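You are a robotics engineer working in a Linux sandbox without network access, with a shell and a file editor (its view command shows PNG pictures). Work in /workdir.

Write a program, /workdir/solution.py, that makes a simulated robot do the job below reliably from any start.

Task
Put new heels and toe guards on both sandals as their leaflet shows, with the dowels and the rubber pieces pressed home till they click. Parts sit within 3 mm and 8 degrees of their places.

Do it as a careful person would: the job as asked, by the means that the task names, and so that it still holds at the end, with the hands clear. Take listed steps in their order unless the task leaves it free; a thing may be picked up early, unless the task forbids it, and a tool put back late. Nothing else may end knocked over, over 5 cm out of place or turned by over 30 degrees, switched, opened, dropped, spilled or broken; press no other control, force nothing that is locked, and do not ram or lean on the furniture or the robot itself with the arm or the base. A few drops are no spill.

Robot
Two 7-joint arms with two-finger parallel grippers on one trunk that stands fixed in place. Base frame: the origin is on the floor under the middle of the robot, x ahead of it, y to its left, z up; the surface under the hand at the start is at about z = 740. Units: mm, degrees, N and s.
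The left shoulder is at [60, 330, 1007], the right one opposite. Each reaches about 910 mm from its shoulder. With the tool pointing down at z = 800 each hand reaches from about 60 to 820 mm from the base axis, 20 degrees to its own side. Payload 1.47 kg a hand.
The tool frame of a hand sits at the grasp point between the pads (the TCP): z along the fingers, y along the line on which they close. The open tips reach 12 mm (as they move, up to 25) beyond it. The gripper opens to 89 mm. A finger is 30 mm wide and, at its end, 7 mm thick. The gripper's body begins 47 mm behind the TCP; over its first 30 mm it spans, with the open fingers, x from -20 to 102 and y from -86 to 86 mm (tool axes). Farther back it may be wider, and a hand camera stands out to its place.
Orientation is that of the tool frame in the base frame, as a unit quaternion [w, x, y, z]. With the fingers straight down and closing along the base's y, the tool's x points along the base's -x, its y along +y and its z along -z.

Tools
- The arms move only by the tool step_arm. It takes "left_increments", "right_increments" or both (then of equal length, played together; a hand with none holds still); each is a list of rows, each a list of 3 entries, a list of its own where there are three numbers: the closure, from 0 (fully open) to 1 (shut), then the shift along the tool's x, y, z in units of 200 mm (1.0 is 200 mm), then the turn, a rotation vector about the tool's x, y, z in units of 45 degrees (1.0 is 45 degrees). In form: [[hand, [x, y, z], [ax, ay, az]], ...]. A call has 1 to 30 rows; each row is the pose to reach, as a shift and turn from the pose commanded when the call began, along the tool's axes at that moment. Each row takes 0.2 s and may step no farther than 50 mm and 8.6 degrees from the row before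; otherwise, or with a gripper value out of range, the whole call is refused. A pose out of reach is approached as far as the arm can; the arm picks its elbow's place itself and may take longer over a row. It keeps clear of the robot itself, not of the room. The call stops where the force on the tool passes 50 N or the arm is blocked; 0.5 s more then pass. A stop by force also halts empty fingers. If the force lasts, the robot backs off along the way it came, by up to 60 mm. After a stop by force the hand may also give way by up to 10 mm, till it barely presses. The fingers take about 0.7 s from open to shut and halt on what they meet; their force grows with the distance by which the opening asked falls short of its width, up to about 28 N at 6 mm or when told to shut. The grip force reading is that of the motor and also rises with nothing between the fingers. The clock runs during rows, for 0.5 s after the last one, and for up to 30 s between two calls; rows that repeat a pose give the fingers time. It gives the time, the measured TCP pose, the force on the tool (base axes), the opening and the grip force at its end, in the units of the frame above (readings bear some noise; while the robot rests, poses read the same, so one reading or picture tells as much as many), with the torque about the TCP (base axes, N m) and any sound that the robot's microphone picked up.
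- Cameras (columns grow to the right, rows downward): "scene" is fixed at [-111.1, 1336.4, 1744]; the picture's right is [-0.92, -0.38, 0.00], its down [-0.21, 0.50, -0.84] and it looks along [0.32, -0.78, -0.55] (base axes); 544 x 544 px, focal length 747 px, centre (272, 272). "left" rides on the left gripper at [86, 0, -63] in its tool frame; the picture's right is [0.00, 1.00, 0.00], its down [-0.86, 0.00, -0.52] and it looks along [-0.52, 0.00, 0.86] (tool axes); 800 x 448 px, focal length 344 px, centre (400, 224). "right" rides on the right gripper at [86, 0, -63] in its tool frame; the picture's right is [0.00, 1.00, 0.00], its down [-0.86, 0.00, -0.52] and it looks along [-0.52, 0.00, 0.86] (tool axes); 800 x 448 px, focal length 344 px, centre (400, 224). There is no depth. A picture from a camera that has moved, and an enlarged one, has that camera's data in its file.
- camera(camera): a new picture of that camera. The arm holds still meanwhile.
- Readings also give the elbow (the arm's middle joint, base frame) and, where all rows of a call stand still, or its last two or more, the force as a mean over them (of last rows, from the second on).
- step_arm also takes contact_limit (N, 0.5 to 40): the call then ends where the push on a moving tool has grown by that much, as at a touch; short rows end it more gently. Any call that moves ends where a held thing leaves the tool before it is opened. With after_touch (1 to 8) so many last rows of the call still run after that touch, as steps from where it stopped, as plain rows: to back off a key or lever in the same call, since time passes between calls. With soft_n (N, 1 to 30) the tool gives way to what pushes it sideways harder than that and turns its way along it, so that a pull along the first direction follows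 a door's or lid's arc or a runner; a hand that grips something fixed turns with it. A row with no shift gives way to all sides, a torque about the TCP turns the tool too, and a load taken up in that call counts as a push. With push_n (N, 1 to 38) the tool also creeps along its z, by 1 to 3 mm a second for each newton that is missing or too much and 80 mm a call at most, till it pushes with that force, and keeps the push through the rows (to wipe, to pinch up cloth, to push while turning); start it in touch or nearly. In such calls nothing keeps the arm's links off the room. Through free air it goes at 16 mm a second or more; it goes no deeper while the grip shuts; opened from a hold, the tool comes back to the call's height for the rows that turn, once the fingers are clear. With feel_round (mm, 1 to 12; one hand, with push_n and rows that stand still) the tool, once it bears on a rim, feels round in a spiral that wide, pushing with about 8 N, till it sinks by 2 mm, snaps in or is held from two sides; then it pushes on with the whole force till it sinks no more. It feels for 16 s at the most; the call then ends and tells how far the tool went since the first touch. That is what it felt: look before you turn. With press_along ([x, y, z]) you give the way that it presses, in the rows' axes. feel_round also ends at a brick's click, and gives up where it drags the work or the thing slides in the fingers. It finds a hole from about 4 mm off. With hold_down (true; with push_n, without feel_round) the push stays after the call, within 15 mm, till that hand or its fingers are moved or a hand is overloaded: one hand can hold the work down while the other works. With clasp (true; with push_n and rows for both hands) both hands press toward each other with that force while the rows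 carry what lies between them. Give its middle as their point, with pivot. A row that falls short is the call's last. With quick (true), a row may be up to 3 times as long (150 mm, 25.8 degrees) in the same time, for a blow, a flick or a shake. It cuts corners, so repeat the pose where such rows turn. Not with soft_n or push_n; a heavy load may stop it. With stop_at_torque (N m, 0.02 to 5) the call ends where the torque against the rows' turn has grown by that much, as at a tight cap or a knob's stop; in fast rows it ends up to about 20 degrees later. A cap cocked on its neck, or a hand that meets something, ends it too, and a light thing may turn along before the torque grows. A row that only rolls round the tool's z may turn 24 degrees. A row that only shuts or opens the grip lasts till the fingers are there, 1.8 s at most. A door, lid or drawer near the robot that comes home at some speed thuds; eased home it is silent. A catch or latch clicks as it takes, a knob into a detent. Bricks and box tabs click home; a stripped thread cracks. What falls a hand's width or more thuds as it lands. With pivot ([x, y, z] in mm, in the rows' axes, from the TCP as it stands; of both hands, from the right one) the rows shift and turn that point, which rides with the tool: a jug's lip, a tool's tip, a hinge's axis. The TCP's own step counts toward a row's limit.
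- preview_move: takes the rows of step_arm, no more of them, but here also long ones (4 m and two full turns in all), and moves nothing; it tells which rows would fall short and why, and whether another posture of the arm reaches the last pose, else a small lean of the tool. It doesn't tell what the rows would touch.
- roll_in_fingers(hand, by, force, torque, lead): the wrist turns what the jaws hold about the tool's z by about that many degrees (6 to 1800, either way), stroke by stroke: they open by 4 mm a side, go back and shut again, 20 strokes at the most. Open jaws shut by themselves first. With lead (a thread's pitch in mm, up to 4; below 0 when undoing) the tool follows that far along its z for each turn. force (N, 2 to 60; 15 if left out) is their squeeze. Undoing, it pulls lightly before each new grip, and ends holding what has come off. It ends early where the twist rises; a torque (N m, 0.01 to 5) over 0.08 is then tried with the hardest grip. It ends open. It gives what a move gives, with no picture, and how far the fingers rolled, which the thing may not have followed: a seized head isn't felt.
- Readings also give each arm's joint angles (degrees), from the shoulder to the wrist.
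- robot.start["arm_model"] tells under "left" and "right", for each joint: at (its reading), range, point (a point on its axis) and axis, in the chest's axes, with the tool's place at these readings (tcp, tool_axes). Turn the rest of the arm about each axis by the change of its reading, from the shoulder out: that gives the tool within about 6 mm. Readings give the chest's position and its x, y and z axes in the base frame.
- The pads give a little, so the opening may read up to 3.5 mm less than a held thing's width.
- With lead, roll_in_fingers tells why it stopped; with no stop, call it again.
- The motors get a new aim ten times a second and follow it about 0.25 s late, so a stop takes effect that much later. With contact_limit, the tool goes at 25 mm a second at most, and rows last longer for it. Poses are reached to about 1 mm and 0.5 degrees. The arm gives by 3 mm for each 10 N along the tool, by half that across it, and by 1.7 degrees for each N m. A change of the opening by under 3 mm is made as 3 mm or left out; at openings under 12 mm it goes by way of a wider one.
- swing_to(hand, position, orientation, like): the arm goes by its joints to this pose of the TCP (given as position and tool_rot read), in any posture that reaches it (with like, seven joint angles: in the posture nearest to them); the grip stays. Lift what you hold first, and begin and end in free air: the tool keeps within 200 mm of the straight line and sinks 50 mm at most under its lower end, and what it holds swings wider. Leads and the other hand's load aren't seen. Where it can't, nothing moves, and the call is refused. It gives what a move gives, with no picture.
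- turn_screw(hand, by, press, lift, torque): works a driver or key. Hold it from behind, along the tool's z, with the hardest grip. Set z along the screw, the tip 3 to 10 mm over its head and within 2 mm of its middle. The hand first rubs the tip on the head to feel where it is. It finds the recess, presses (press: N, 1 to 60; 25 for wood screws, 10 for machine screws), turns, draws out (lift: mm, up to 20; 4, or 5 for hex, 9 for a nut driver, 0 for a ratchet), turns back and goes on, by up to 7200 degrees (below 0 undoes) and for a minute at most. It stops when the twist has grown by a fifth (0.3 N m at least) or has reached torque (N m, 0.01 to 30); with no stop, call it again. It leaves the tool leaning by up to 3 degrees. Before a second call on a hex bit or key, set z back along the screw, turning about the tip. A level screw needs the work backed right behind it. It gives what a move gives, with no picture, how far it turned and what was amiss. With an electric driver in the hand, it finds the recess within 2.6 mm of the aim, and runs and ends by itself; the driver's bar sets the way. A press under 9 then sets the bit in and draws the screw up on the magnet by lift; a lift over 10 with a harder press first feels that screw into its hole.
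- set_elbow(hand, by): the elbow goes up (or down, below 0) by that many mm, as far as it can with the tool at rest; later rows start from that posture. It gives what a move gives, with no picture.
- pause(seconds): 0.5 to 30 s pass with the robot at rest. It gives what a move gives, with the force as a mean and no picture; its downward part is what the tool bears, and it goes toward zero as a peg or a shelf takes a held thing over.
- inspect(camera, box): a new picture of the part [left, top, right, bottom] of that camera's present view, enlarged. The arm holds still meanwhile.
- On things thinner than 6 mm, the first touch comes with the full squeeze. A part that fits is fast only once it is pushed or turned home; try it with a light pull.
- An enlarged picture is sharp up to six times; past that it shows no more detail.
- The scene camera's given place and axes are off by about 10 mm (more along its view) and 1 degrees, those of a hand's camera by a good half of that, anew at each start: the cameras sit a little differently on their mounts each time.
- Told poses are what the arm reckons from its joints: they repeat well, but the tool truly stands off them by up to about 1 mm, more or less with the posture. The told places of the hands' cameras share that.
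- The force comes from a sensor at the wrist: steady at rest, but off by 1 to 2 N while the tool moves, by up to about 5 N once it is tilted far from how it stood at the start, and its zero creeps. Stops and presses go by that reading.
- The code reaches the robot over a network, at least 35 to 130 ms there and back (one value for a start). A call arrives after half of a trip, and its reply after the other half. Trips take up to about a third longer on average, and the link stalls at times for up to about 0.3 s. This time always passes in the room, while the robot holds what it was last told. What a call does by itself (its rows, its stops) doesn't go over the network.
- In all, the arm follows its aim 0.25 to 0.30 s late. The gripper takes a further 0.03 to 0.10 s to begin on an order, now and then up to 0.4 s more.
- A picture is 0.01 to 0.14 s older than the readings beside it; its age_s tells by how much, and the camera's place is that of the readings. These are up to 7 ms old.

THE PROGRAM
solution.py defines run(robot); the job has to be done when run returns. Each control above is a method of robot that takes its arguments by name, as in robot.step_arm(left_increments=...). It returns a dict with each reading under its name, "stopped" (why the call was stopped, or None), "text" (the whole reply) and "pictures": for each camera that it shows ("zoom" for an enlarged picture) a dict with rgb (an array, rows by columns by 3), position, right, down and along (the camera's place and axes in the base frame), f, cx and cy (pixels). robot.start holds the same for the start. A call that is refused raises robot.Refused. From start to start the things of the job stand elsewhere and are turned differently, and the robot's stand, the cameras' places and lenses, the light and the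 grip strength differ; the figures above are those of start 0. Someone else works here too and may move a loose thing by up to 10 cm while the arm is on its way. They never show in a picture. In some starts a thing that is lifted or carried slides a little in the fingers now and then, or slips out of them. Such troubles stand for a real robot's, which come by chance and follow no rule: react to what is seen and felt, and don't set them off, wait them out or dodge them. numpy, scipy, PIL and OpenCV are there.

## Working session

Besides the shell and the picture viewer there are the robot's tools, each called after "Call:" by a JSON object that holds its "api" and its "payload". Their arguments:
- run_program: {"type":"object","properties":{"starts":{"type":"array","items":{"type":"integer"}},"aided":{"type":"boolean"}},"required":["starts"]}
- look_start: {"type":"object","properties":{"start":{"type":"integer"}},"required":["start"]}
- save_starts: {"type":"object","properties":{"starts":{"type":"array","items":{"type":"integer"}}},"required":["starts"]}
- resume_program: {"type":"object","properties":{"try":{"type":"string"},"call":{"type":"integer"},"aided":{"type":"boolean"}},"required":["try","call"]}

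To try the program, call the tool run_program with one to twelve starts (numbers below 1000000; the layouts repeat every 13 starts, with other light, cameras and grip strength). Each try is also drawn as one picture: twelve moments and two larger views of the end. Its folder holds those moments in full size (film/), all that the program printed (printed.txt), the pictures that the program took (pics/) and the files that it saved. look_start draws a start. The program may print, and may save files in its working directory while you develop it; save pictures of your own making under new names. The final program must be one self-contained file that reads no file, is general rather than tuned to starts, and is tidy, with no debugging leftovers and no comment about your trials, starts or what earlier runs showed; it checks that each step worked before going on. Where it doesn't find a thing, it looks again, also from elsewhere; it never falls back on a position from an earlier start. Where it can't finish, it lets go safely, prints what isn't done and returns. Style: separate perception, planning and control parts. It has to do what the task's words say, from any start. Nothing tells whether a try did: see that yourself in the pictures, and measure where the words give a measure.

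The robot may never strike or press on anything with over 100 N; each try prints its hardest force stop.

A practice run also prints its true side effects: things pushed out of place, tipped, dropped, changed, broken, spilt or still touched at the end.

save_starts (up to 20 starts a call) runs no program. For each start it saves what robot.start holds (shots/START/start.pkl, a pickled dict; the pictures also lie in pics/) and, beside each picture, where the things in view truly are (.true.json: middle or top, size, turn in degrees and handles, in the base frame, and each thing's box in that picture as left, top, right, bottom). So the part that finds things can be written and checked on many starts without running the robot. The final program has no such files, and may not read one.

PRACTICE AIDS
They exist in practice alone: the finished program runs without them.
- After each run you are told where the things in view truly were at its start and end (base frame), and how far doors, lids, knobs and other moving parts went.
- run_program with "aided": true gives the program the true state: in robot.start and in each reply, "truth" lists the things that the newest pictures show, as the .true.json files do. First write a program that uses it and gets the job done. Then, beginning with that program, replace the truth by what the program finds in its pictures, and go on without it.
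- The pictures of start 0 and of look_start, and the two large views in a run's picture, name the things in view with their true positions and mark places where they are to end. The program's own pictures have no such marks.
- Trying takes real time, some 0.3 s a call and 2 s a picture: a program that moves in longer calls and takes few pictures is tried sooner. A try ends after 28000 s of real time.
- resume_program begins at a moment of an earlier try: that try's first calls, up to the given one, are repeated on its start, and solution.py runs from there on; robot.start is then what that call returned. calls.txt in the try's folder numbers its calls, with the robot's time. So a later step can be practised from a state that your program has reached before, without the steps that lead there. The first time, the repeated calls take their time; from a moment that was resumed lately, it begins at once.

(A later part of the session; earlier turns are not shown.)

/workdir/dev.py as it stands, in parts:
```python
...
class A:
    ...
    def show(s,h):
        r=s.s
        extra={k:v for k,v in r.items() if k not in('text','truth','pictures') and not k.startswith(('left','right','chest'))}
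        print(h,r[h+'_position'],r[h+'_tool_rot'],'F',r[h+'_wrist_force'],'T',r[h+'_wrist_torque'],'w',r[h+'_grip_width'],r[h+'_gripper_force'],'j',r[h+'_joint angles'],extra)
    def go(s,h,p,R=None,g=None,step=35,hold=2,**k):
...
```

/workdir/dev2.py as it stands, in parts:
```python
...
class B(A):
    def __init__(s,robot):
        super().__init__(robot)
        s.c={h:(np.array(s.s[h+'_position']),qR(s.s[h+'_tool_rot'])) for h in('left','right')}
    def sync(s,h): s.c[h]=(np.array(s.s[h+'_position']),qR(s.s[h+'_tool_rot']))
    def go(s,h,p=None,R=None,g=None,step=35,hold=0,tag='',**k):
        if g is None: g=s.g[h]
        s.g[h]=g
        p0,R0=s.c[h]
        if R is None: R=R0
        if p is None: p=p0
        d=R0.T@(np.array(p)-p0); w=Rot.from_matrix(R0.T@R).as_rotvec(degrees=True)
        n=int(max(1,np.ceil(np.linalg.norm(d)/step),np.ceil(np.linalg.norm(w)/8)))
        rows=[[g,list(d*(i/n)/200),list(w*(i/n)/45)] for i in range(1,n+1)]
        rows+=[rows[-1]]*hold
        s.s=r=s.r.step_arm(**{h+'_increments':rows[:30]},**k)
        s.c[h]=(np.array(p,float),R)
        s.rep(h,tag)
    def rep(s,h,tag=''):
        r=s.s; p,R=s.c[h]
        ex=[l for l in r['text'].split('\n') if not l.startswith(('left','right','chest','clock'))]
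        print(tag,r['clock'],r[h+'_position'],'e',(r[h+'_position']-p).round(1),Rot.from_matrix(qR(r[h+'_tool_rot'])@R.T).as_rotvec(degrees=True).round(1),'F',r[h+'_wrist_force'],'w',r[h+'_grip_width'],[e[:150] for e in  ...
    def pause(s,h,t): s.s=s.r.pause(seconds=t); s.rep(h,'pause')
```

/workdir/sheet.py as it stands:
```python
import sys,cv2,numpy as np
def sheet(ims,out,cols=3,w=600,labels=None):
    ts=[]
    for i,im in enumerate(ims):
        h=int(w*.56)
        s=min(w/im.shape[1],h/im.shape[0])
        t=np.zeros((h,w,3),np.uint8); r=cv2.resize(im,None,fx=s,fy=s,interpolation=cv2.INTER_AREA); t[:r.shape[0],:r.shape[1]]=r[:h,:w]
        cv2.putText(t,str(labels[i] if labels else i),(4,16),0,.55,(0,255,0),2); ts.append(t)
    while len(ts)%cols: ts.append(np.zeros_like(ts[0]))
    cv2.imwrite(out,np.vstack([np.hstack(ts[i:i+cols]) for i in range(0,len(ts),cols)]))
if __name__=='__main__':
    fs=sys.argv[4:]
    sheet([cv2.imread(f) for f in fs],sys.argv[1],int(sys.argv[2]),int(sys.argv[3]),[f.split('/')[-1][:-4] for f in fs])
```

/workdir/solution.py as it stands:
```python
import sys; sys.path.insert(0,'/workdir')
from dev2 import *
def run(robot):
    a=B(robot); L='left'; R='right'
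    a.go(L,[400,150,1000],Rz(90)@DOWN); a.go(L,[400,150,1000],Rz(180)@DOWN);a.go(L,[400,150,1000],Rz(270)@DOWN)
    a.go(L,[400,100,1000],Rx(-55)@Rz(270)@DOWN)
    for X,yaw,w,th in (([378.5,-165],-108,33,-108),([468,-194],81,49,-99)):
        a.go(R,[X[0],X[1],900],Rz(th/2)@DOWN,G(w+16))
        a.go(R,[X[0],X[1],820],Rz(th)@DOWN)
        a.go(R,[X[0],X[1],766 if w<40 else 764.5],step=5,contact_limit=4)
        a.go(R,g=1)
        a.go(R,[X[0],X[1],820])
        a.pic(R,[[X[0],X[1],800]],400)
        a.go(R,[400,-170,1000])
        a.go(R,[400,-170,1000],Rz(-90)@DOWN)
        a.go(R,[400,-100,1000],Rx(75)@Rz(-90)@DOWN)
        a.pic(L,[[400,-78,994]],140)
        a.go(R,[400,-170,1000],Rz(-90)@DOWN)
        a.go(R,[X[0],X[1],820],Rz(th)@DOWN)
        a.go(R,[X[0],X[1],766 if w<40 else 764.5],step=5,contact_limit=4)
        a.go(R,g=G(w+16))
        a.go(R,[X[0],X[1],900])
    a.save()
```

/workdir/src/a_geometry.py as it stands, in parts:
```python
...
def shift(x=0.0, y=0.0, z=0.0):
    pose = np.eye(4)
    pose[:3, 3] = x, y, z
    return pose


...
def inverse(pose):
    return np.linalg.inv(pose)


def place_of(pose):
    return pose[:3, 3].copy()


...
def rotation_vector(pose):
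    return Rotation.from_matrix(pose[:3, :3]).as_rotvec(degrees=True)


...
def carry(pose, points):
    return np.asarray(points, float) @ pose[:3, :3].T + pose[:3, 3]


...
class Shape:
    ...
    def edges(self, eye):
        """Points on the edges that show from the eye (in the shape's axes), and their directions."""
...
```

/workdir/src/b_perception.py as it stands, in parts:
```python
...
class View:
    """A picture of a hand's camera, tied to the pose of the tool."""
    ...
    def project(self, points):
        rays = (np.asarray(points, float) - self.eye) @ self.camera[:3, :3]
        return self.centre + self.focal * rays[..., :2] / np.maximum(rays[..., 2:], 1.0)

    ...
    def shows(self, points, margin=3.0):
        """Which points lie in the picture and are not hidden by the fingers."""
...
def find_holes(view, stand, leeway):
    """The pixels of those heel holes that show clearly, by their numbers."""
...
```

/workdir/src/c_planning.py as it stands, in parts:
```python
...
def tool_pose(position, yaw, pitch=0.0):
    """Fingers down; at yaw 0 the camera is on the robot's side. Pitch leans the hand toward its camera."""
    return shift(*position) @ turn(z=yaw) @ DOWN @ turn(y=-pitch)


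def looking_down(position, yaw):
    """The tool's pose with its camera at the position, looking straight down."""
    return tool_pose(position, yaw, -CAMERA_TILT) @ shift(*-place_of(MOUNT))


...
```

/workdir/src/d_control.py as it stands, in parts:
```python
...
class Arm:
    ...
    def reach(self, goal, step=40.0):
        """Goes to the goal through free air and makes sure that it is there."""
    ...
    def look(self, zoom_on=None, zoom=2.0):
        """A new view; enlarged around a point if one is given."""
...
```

View /workdir/pics/s8.png

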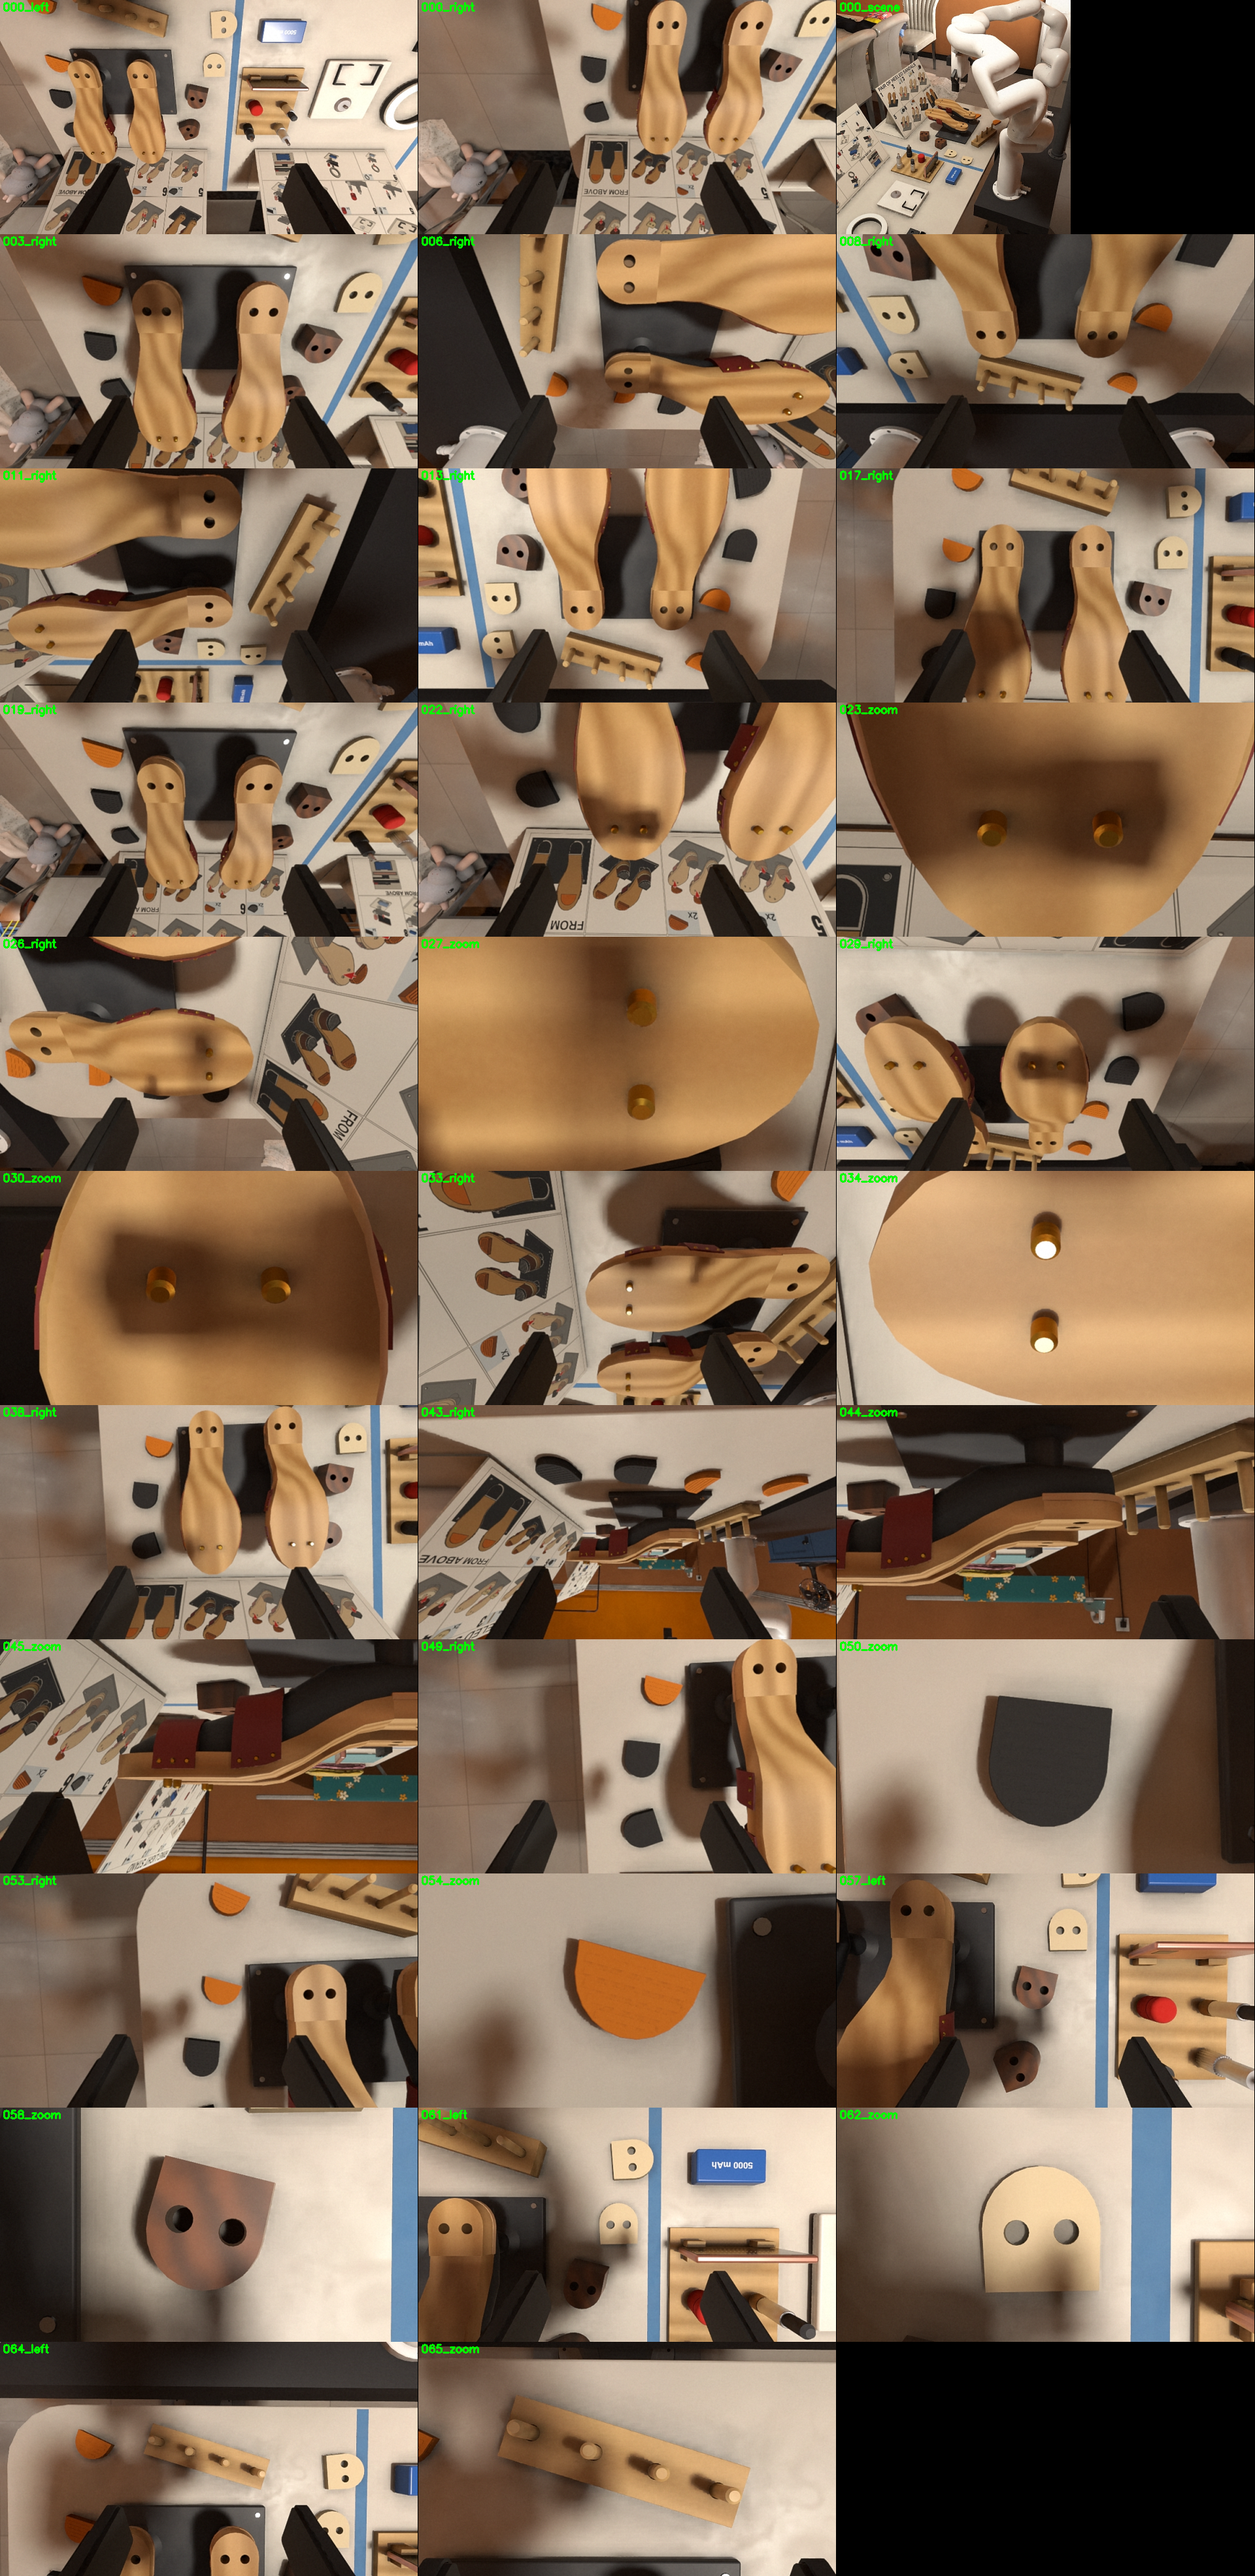

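View /workdir/pics/s9.png

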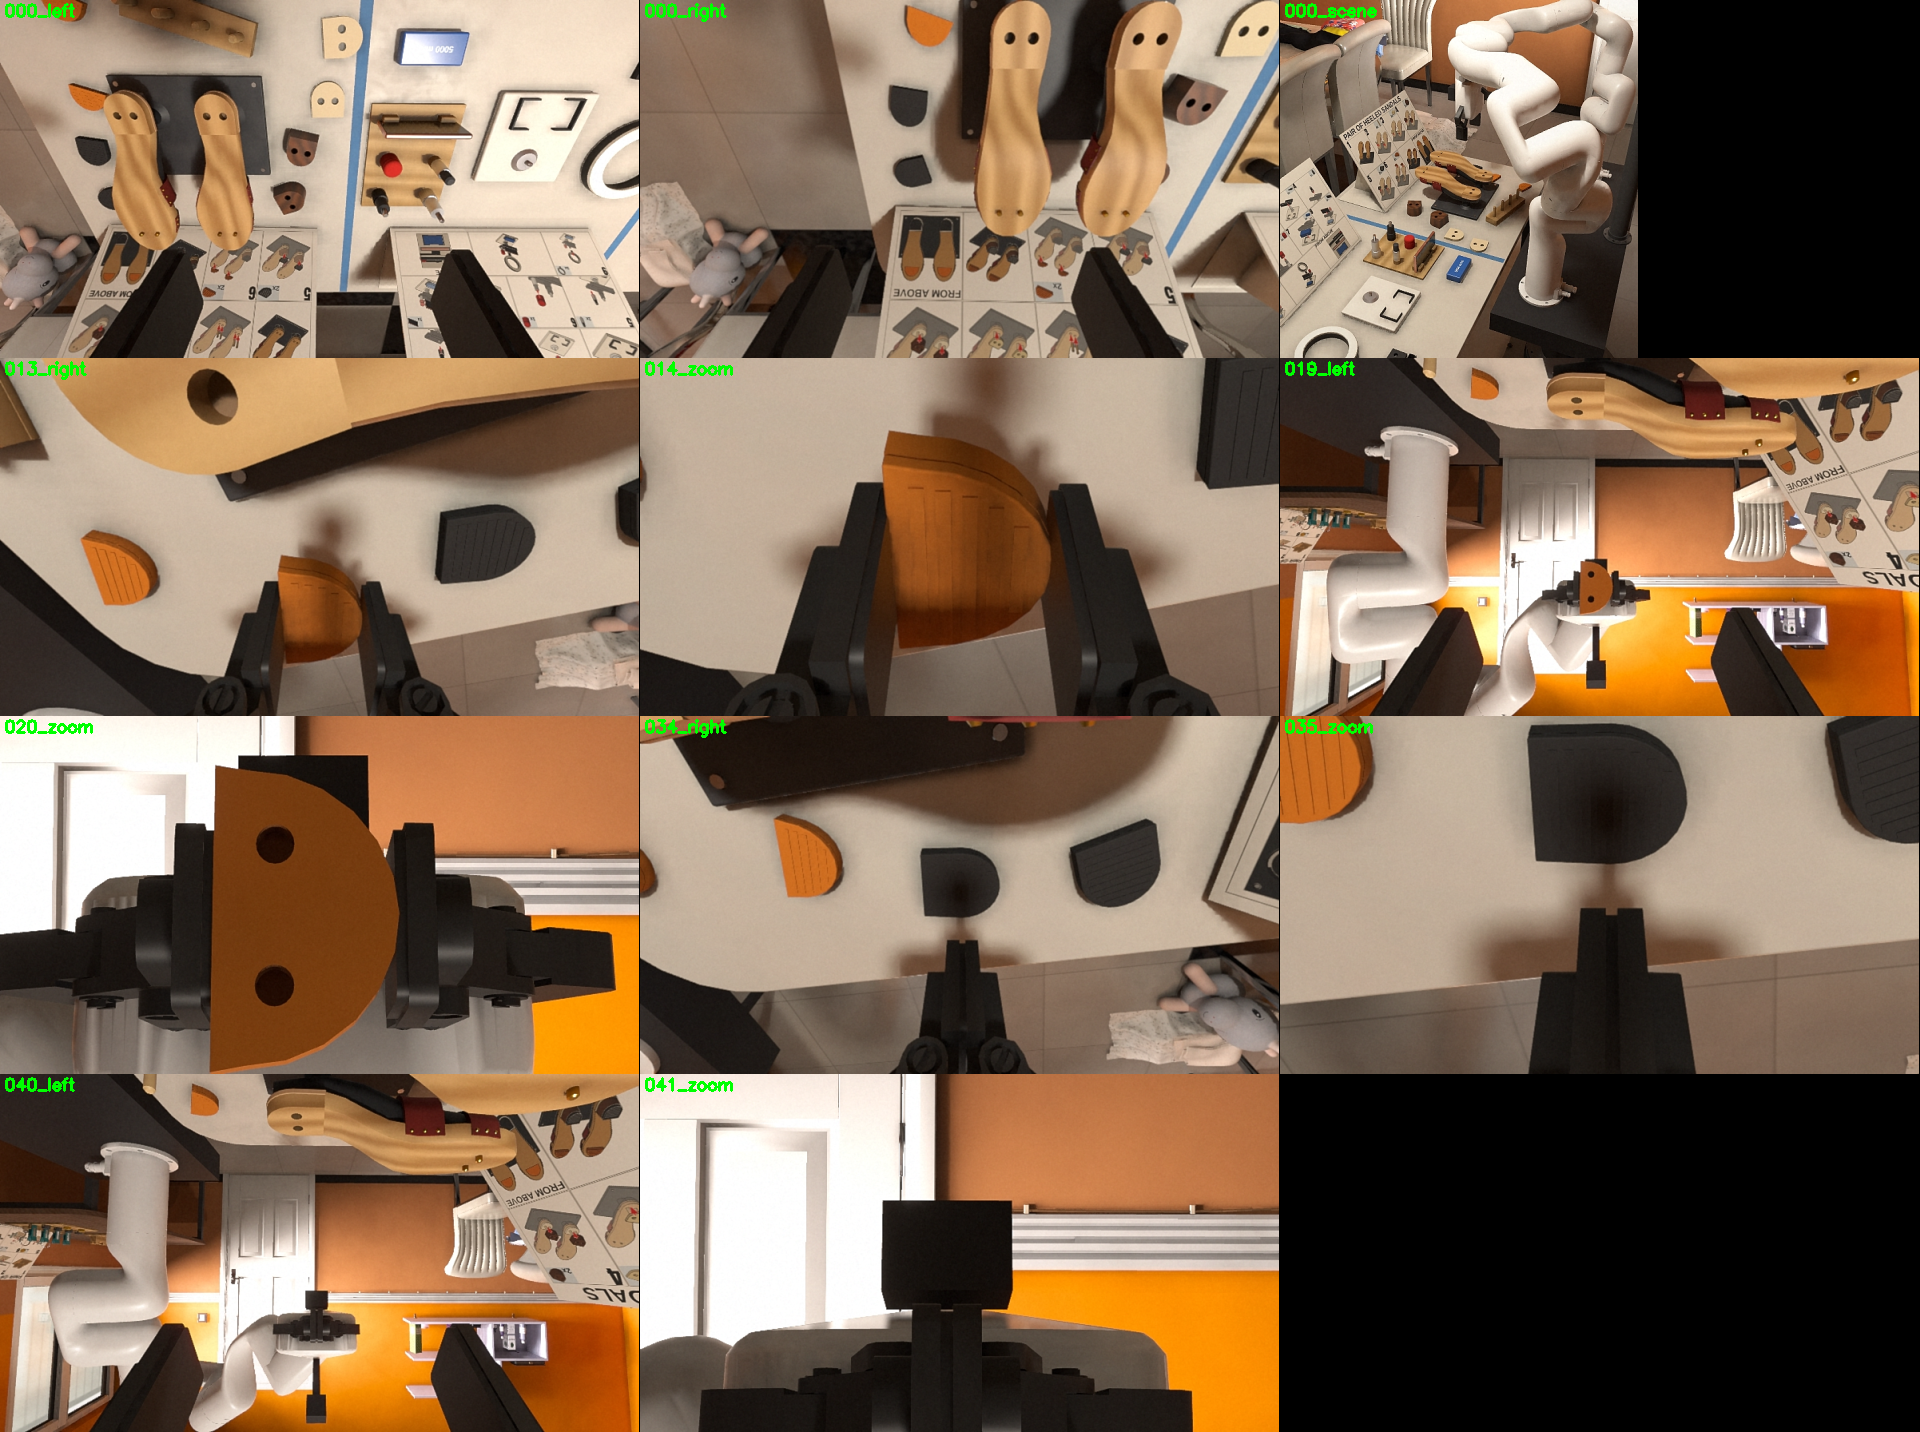

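```bash
cd /workdir && df -h . | tail -1 && mkdir -p old && mv t[0-9]*.py dev.py dev2.py vis.py old/ && cat runs/009_start0/calls.txt | head -8 && cat > build.py <<'EOF'
import sys,glob
parts=sorted(glob.glob('/workdir/src/[a-z]_*.py'))
text=''.join(open(p).read().rstrip('\n')+'\n\n' for p in parts).rstrip('\n')+'\n'
open('/workdir/prog.py','w').write(text)
if len(sys.argv)>1:
    text+='\n\n'+open('/workdir/devtail.py').read()
    for extra in sys.argv[2:]: text+='\n\n'+open(extra).read()
open('/workdir/solution.py','w').write(text)
print(len(text.splitlines()),'lines')
EOF
cat > devtail.py <<'EOF'
# ---- development only: records what happens
import pickle as _pickle, time as _time, traceback as _tb, sys as _sys
_LOG = {"calls": [], "views": [], "fits": []}
_TXT = open("trace.txt", "w")
def note(*a):
    print(*[np.round(x, 2).tolist() if isinstance(x, (np.ndarray, float, np.floating)) else x for x in a], file=_TXT); _TXT.flush()
def _six(p): return np.r_[place_of(p), rotation_vector(p)]
class _Rec:
    def __init__(s, robot):
        s._r = robot; s.start = robot.start; s.Refused = robot.Refused; s.n = 0; s.truth = robot.start.get("truth")
        for k, p in robot.start["pictures"].items(): p["n"] = 0; p["name"] = k
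        _LOG["rec"] = s
    def __getattr__(s, name):
        def call(**k):
            r = getattr(s._r, name)(**k); s.n += 1
            for kk, p in r.get("pictures", {}).items(): p["n"] = s.n; p["name"] = kk
            if r.get("truth") is not None: s.truth = r["truth"]
            _LOG["calls"].append((s.n, name, k, {a: b for a, b in r.items() if a != "pictures"}))
            if name == "step_arm":
                h = "left" if "left_increments" in k else "right"
                ex = [l[:110] for l in r["text"].split("\n") if not l.startswith(("left", "right", "chest", "clock", "truth"))]
                note("   #%d" % s.n, h[0], len(k[h + "_increments"]), r["clock"], r[h + "_position"], "F", r[h + "_wrist_force"], "w", r[h + "_grip_width"], "j7", r[h + "_joint angles"][6], ex or "")
            else: note("   #%d" % s.n, name, k)
            return r
        return call
_view_init = View.__init__
def _vi(self, picture, tcp, opening, mount, *a):
    _view_init(self, picture, tcp, opening, mount, *a)
    self.n = len(_LOG["views"])
    _LOG["views"].append(dict(picture={k: v for k, v in picture.items() if k != "rgb"}, tcp=tcp, opening=opening, mount=mount,
                              truth=_LOG["rec"].truth, caller=[f.name for f in _tb.extract_stack()[-6:-1]]))
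View.__init__ = _vi
_fit_shape = fit_shape
def fit_shape(view, shape, pose, freedom, *a, **k):
    f = _fit_shape(view, shape, pose, freedom, *a, **k)
    pts = shape.edges(carry(inverse(f.pose), view.eye))[0]
    w = carry(f.pose, pts)
    _LOG["fits"].append(dict(view=view.n, start=pose, pose=f.pose, support=f.support, freedom=freedom, px=np.float32(view.project(w[view.shows(w)])),
                             caller=_sys._getframe(1).f_code.co_name))
    return f
_run = run
def run(robot):
    t = _time.time()
    try:
        (globals().get("experiment") or _run)(_Rec(robot))
    except Exception:
        _tb.print_exc(file=_sys.stdout)
    finally:
        n = _LOG.pop("rec").n
        _pickle.dump(_LOG, open("log.pkl", "wb"))
        print("calls", n, "real", round(_time.time() - t))
EOF
cat > src/e_job.py <<'EOF'

class Job:
    def __init__(self, robot):
        readings = dict(robot.start)
        self.robot = robot
        self.left, self.right = Arm(robot, "left", readings), Arm(robot, "right", readings)
        self.stand = None

    def park(self, arm):
        arm.reach(tool_pose((300, 380 * arm.sign, 1080), 180))

    def find_stand(self):
        for arm in (self.left, self.right):
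            view = View(self.robot.start["pictures"][arm.side], place_of(arm.pose), arm.opening, MOUNT)
            self.stand = find_stand(view, 740.0)
            if self.stand is not None:
                return

    def calibrate(self, arm):
        sightings = []
        stations = [(180, 0), (90, 20), (90, -20), (0, 0), (180, -25), (270, 0), (180, 20)]
        for yaw, pitch in stations:
            arm.reach(tool_pose(place_of(self.stand), yaw * arm.sign, pitch) @ shift(z=-115))
            view = arm.look()
            sightings.append((view, find_holes(view, self.stand, 25.0)))
        arm.mount, arm.stand, misfit = calibrate(sightings, self.stand)
        print(arm.side, [len(h) for _, h in sightings], np.round(_six(inverse(MOUNT) @ arm.mount), 2), np.round(_six(arm.stand), 2), round(misfit, 3))
        self.stand = arm.stand


def run(robot):
    job = Job(robot)
    job.find_stand()
    x, y, z = place_of(job.stand)
    job.park(job.left)
    for arm in (job.right, job.left):
        job.calibrate(arm)
        for spot in ((x + 50, y + 180 * arm.sign, 1040), (x + 190, y + 200 * arm.sign, 1060)):
            arm.reach(looking_down(spot, 270 * arm.sign))
            arm.look()
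        arm.reach(looking_down((x - 110, y, 1000), 0))
        arm.look()
        job.park(arm)
EOF
python3 build.py dev
```

```text
/dev/vda        252G  1.7G   80G   3% /
1 3.0 s step_arm
2 6.0 s step_arm
3 9.1 s step_arm
4 11.1 s step_arm
5 13.1 s step_arm
6 15.1 s step_arm
7 17.9 s step_arm
8 19.1 s step_arm
699 lines
```

Call:
{"api": "run_program", "payload": {"starts": [0,10], "aided": true}}

```text
start 0: the program ran to its end; ended at 103 s after 51 calls; force stops 0; side effects: none; picture: runs/010_start0/film.png
truly, at the start (base frame, mm): heel lift middle [288.0, 224.0, 744.0], turned -175.0 degrees; heel block middle [456.0, 162.0, 755.0], turned 76.0 degrees; heel lift middle [375.0, 205.0, 744.0], turned -89.0 degrees; heel block middle [554.0, 141.0, 755.0], turned -158.0 degrees; dowel middle [287.0, 84.0, 773.0], turned -107.0 degrees; dowel middle [274.0, 41.0, 773.0], turned -107.0 degrees; heel tip middle [467.0, -194.0, 745.0], turned 81.0 degrees; toe guard middle [254.0, -150.0, 745.0], turned -116.0 degrees; dowel middle [261.0, -3.0, 773.0], turned -107.0 degrees; dowel middle [248.0, -46.0, 773.0], turned -107.0 degrees; heel tip middle [565.0, -199.0, 745.0], turned 15.0 degrees; toe guard middle [377.0, -165.0, 745.0], turned -108.0 degrees; sandal leaflet middle [730.0, -22.0, 873.0], turned -91.0 degrees; dowel block middle [267.0, 19.0, 751.0], turned -107.0 degrees; phone middle [410.0, 350.0, 779.0], turned -90.0 degrees; foam cover middle [480.0, 315.0, 766.0], turned -90.0 degrees
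truly, at the end (base frame, mm): heel lift middle [288.0, 224.0, 744.0], turned -175.0 degrees; heel block middle [456.0, 162.0, 755.0], turned 76.0 degrees; heel lift middle [375.0, 205.0, 744.0], turned -89.0 degrees; heel block middle [554.0, 141.0, 755.0], turned -158.0 degrees; dowel middle [287.0, 84.0, 773.0], turned -107.0 degrees; dowel middle [274.0, 41.0, 773.0], turned -107.0 degrees; heel tip middle [467.0, -194.0, 745.0], turned 81.0 degrees; toe guard middle [254.0, -150.0, 745.0], turned -116.0 degrees; dowel middle [261.0, -3.0, 773.0], turned -107.0 degrees; dowel middle [248.0, -46.0, 773.0], turned -107.0 degrees; toe guard middle [377.0, -165.0, 745.0], turned -108.0 degrees; phone middle [410.0, 350.0, 779.0], turned -90.0 degrees; battery pack middle [300.0, 350.0, 751.0], turned -90.0 degrees; microphone middle [480.0, 395.0, 786.0], turned -90.0 degrees; foam cover middle [480.0, 315.0, 766.0], turned -90.0 degrees; ring light parts board middle [480.0, 350.0, 752.0], turned -90.0 degrees
right [4, 2, 4, 4, 4, 4, 2] [-2.16 -2.66  2.08 -0.46  0.3  -0.71] [ 3.8032e+02 -9.3800e+00  8.1571e+02  0.0000e+00  0.0000e+00  5.1000e-01] 0.172
left [4, 2, 4, 2, 4, 2, 4] [ 0.69 -0.3   6.38  0.44  0.28  0.04] [ 3.7951e+02 -1.0390e+01  8.1503e+02  0.0000e+00  0.0000e+00 -3.4000e-01] 0.151
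calls 51 real 136

start 10: the program ran to its end; ended at 46 s after 23 calls; force stops 0; side effects: none; picture: runs/010_start10/film.png
truly, at the start (base frame, mm): heel lift middle [413.0, 109.0, 744.0], turned -138.0 degrees; heel block middle [555.0, 119.0, 755.0], turned 125.0 degrees; heel lift middle [439.0, 203.0, 744.0], turned -84.0 degrees; heel block middle [708.0, 104.0, 755.0], turned 108.0 degrees; dowel middle [425.0, 7.0, 773.0], turned -90.0 degrees; dowel middle [425.0, -38.0, 773.0], turned -90.0 degrees; heel tip middle [685.0, -199.0, 745.0], turned 52.0 degrees; toe guard middle [426.0, -190.0, 745.0], turned -149.0 degrees; dowel middle [425.0, -83.0, 773.0], turned -90.0 degrees; dowel middle [425.0, -128.0, 773.0], turned -90.0 degrees; heel tip middle [638.0, -284.0, 745.0], turned 40.0 degrees; toe guard middle [512.0, -253.0, 745.0], turned -149.0 degrees; dowel block middle [425.0, -60.0, 751.0], turned -90.0 degrees; battery pack middle [450.0, 300.0, 751.0], turned -90.0 degrees; phone middle [560.0, 300.0, 779.0], turned -90.0 degrees; foam cover middle [630.0, 265.0, 766.0], turned -90.0 degrees
truly, at the end (base frame, mm): heel lift middle [413.0, 109.0, 744.0], turned -138.0 degrees; heel block middle [555.0, 119.0, 755.0], turned 125.0 degrees; heel lift middle [439.0, 203.0, 744.0], turned -84.0 degrees; heel block middle [708.0, 104.0, 755.0], turned 108.0 degrees; dowel middle [425.0, 7.0, 773.0], turned -90.0 degrees; dowel middle [425.0, -38.0, 773.0], turned -90.0 degrees; heel tip middle [685.0, -199.0, 745.0], turned 52.0 degrees; toe guard middle [426.0, -190.0, 745.0], turned -149.0 degrees; dowel middle [425.0, -83.0, 773.0], turned -90.0 degrees; dowel middle [425.0, -128.0, 773.0], turned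 -90.0 degrees; heel tip middle [638.0, -284.0, 745.0], turned 40.0 degrees; toe guard middle [512.0, -253.0, 745.0], turned -149.0 degrees; sandal leaflet middle [884.0, -60.0, 873.0], turned -90.0 degrees; battery pack middle [450.0, 300.0, 751.0], turned -90.0 degrees; dowel block middle [425.0, -60.0, 751.0], turned -90.0 degrees; phone middle [560.0, 300.0, 779.0], turned -90.0 degrees
right [4, 4, 4, 4, 4, 4, 4] [ 1.94 -1.44 -7.45  0.06 -0.1   0.54] [531.23 -61.03 814.19   0.     0.    -1.1 ] 0.305
Traceback (most recent call last):
  File "solution.py", line 693, in run
    (globals().get("experiment") or _run)(_Rec(robot))
    ~~~~~~~~~~~~~~~~~~~~~~~~~~~~~~~~~~~~~^^^^^^^^^^^^^
  File "solution.py", line 642, in run
    arm.reach(looking_down(spot, 270 * arm.sign))
    ~~~~~~~~~^^^^^^^^^^^^^^^^^^^^^^^^^^^^^^^^^^^^
  File "solution.py", line 583, in reach
    raise Trouble("the %s arm does not get to %s" % (self.side, np.round(place_of(goal))))
<run_path>.Trouble: the right arm does not get to [ 730. -224.  962.]
calls 23 real 60
```

```bash
cd /workdir && cat runs/010_start10/trace.txt; cat runs/010_start0/trace.txt | grep -v camera | cut -c1-200; python3 sheet.py pics/s.png 3 640 runs/010_start0/pics/0[0-9][0-9]_{left,right}.png
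```

```text
   #1 l 22 6.2 [308.5, 346.6, 1078.4] F [-0.3, -0.2, 0.3] w 88.8 j7 -21.1 
   #2 l 3 7.4 [299.4, 379.8, 1080.0] F [0.1, 0.0, 0.1] w 88.8 j7 -7.8 
   #3 r 22 12.4 [532.1, -77.7, 936.0] F [-0.1, -0.4, 0.0] w 88.8 j7 -9.6 
   #4 r 2 13.4 [539.5, -64.6, 923.2] F [-0.1, -0.2, -0.2] w 88.8 j7 4.3 
   #5 camera {'camera': 'right'}
   #6 r 13 16.8 [540.2, -25.5, 916.2] F [0.1, -0.3, 0.1] w 88.8 j7 -65.8 
   #7 camera {'camera': 'right'}
   #8 r 6 19.6 [539.5, -103.3, 915.4] F [-0.4, -0.3, 0.0] w 88.8 j7 -95.6 
   #9 camera {'camera': 'right'}
   #10 r 13 23.8 [540.0, -64.6, 924.0] F [-0.3, -0.2, 0.4] w 88.8 j7 -161.1 
   #11 camera {'camera': 'right'}
   #12 r 22 29.0 [497.4, -65.6, 914.1] F [-0.1, -0.3, 0.1] w 88.8 j7 3.0 
   #13 r 3 30.2 [491.4, -65.3, 912.2] F [-0.1, -0.5, 0.5] w 88.8 j7 19.7 
   #14 camera {'camera': 'right'}
   #15 r 13 33.6 [539.6, -64.7, 922.3] F [-0.3, -0.2, 0.1] w 88.8 j7 91.0 
   #16 camera {'camera': 'right'}
   #17 r 13 37.1 [579.2, -64.4, 915.5] F [-0.1, -0.1, -0.5] w 88.8 j7 8.8 
   #18 camera {'camera': 'right'}
   #19 r 13 40.7 [590.1, -204.2, 942.1] F [0.0, -0.2, 0.2] w 88.8 j7 87.0 
   #20 camera {'camera': 'right'}
   #21 r 4 43.2 [718.9, -221.9, 959.5] F [-0.2, -0.2, 0.3] w 88.8 j7 94.2 
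   #22 r 1 44.8 [718.9, -222.0, 959.5] F [-0.3, 0.1, 0.6] w 88.8 j7 94.6 
   #23 r 1 45.6 [719.2, -223.2, 959.9] F [-0.2, -0.2, 0.3] w 88.8 j7 94.4 
   #1 l 22 6.2 [304.8, 356.7, 1085.1] F [0.0, 0.0, -0.2] w 88.8 j7 -17.1 
   #2 l 3 7.4 [299.8, 379.6, 1080.1] F [0.1, 0.3, -0.5] w 88.8 j7 -1.5 
   #3 r 22 12.4 [384.6, -26.9, 950.4] F [-0.1, -0.3, 0.1] w 88.8 j7 21.2 
   #4 r 3 13.6 [376.2, -12.8, 938.4] F [-0.1, -0.1, 0.6] w 88.8 j7 44.9 
   #6 r 13 17.1 [376.3, 26.0, 931.7] F [0.0, 0.0, 0.2] w 88.8 j7 -30.6 
   #8 r 6 19.1 [376.2, -52.7, 931.7] F [-0.2, -0.4, 0.0] w 88.8 j7 -71.2 
   #10 r 13 22.5 [376.5, -13.0, 938.7] F [0.0, 0.0, 0.4] w 88.8 j7 -135.1 
   #12 r 22 27.7 [332.9, -13.3, 929.5] F [-0.4, -0.1, 0.2] w 88.8 j7 47.0 
   #13 r 3 29.0 [327.9, -13.4, 928.0] F [-0.4, -0.3, 0.0] w 88.8 j7 71.5 
   #15 r 13 32.4 [376.2, -13.6, 938.8] F [-0.1, 0.0, 0.3] w 88.8 j7 134.1 
   #17 r 13 35.9 [415.4, -13.8, 932.1] F [-0.1, -0.4, 0.3] w 88.8 j7 37.3 
   #19 r 13 39.4 [425.5, -152.1, 941.8] F [-0.3, 0.0, 0.3] w 88.8 j7 139.0 
   #21 r 4 41.0 [566.3, -172.6, 961.8] F [0.0, 0.1, 0.2] w 88.8 j7 128.4 
   #23 r 22 46.1 [412.4, -77.9, 926.0] F [0.1, -0.2, 0.5] w 88.8 j7 -27.6 
   #24 r 15 49.7 [307.0, -14.0, 901.6] F [0.0, -0.2, 0.1] w 88.8 j7 -134.1 
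   #26 r 22 54.8 [300.6, -336.4, 1059.3] F [-0.3, 0.0, 0.2] w 88.8 j7 -57.7 
   #27 r 3 56.0 [299.4, -380.2, 1080.6] F [-0.1, 0.0, 0.5] w 88.8 j7 -45.9 
   #28 l 11 59.6 [380.9, -9.1, 931.0] F [0.1, -0.1, 0.1] w 88.8 j7 47.2 
   #30 l 13 63.9 [380.2, -48.1, 924.4] F [0.2, 0.1, 0.1] w 88.8 j7 -22.7 
   #32 l 6 66.0 [380.1, 30.3, 924.0] F [0.0, -0.2, 0.1] w 88.8 j7 -75.6 
   #34 l 13 69.4 [380.4, -9.5, 930.8] F [0.1, 0.1, 0.2] w 88.8 j7 -132.2 
   #36 l 22 74.7 [337.5, -8.6, 921.7] F [0.2, 0.1, 0.0] w 88.8 j7 40.8 
   #37 l 3 76.0 [331.4, -9.0, 919.6] F [0.1, 0.1, 0.2] w 88.8 j7 62.7 
   #39 l 13 79.4 [380.3, -9.4, 930.5] F [0.0, 0.0, 0.1] w 88.8 j7 140.6 
   #41 l 13 82.8 [419.7, -9.1, 923.4] F [0.3, 0.0, 0.2] w 88.8 j7 61.4 
   #43 l 13 86.3 [426.3, 125.9, 941.7] F [0.4, 0.2, 0.1] w 88.8 j7 146.4 
   #45 l 4 87.8 [566.0, 145.2, 961.9] F [0.4, -0.1, 0.1] w 88.8 j7 138.1 
   #47 l 22 93.0 [412.3, 50.9, 926.1] F [0.7, 0.0, -0.5] w 88.8 j7 0.7 
   #48 l 15 96.6 [307.4, -13.5, 902.0] F [0.2, -0.2, 0.1] w 88.8 j7 -86.9 
   #50 l 22 101.9 [300.8, 333.4, 1058.6] F [0.3, -0.1, 0.1] w 88.8 j7 26.0 
   #51 l 3 103.1 [300.3, 380.3, 1080.0] F [0.3, 0.2, -0.2] w 88.8 j7 37.4 
```

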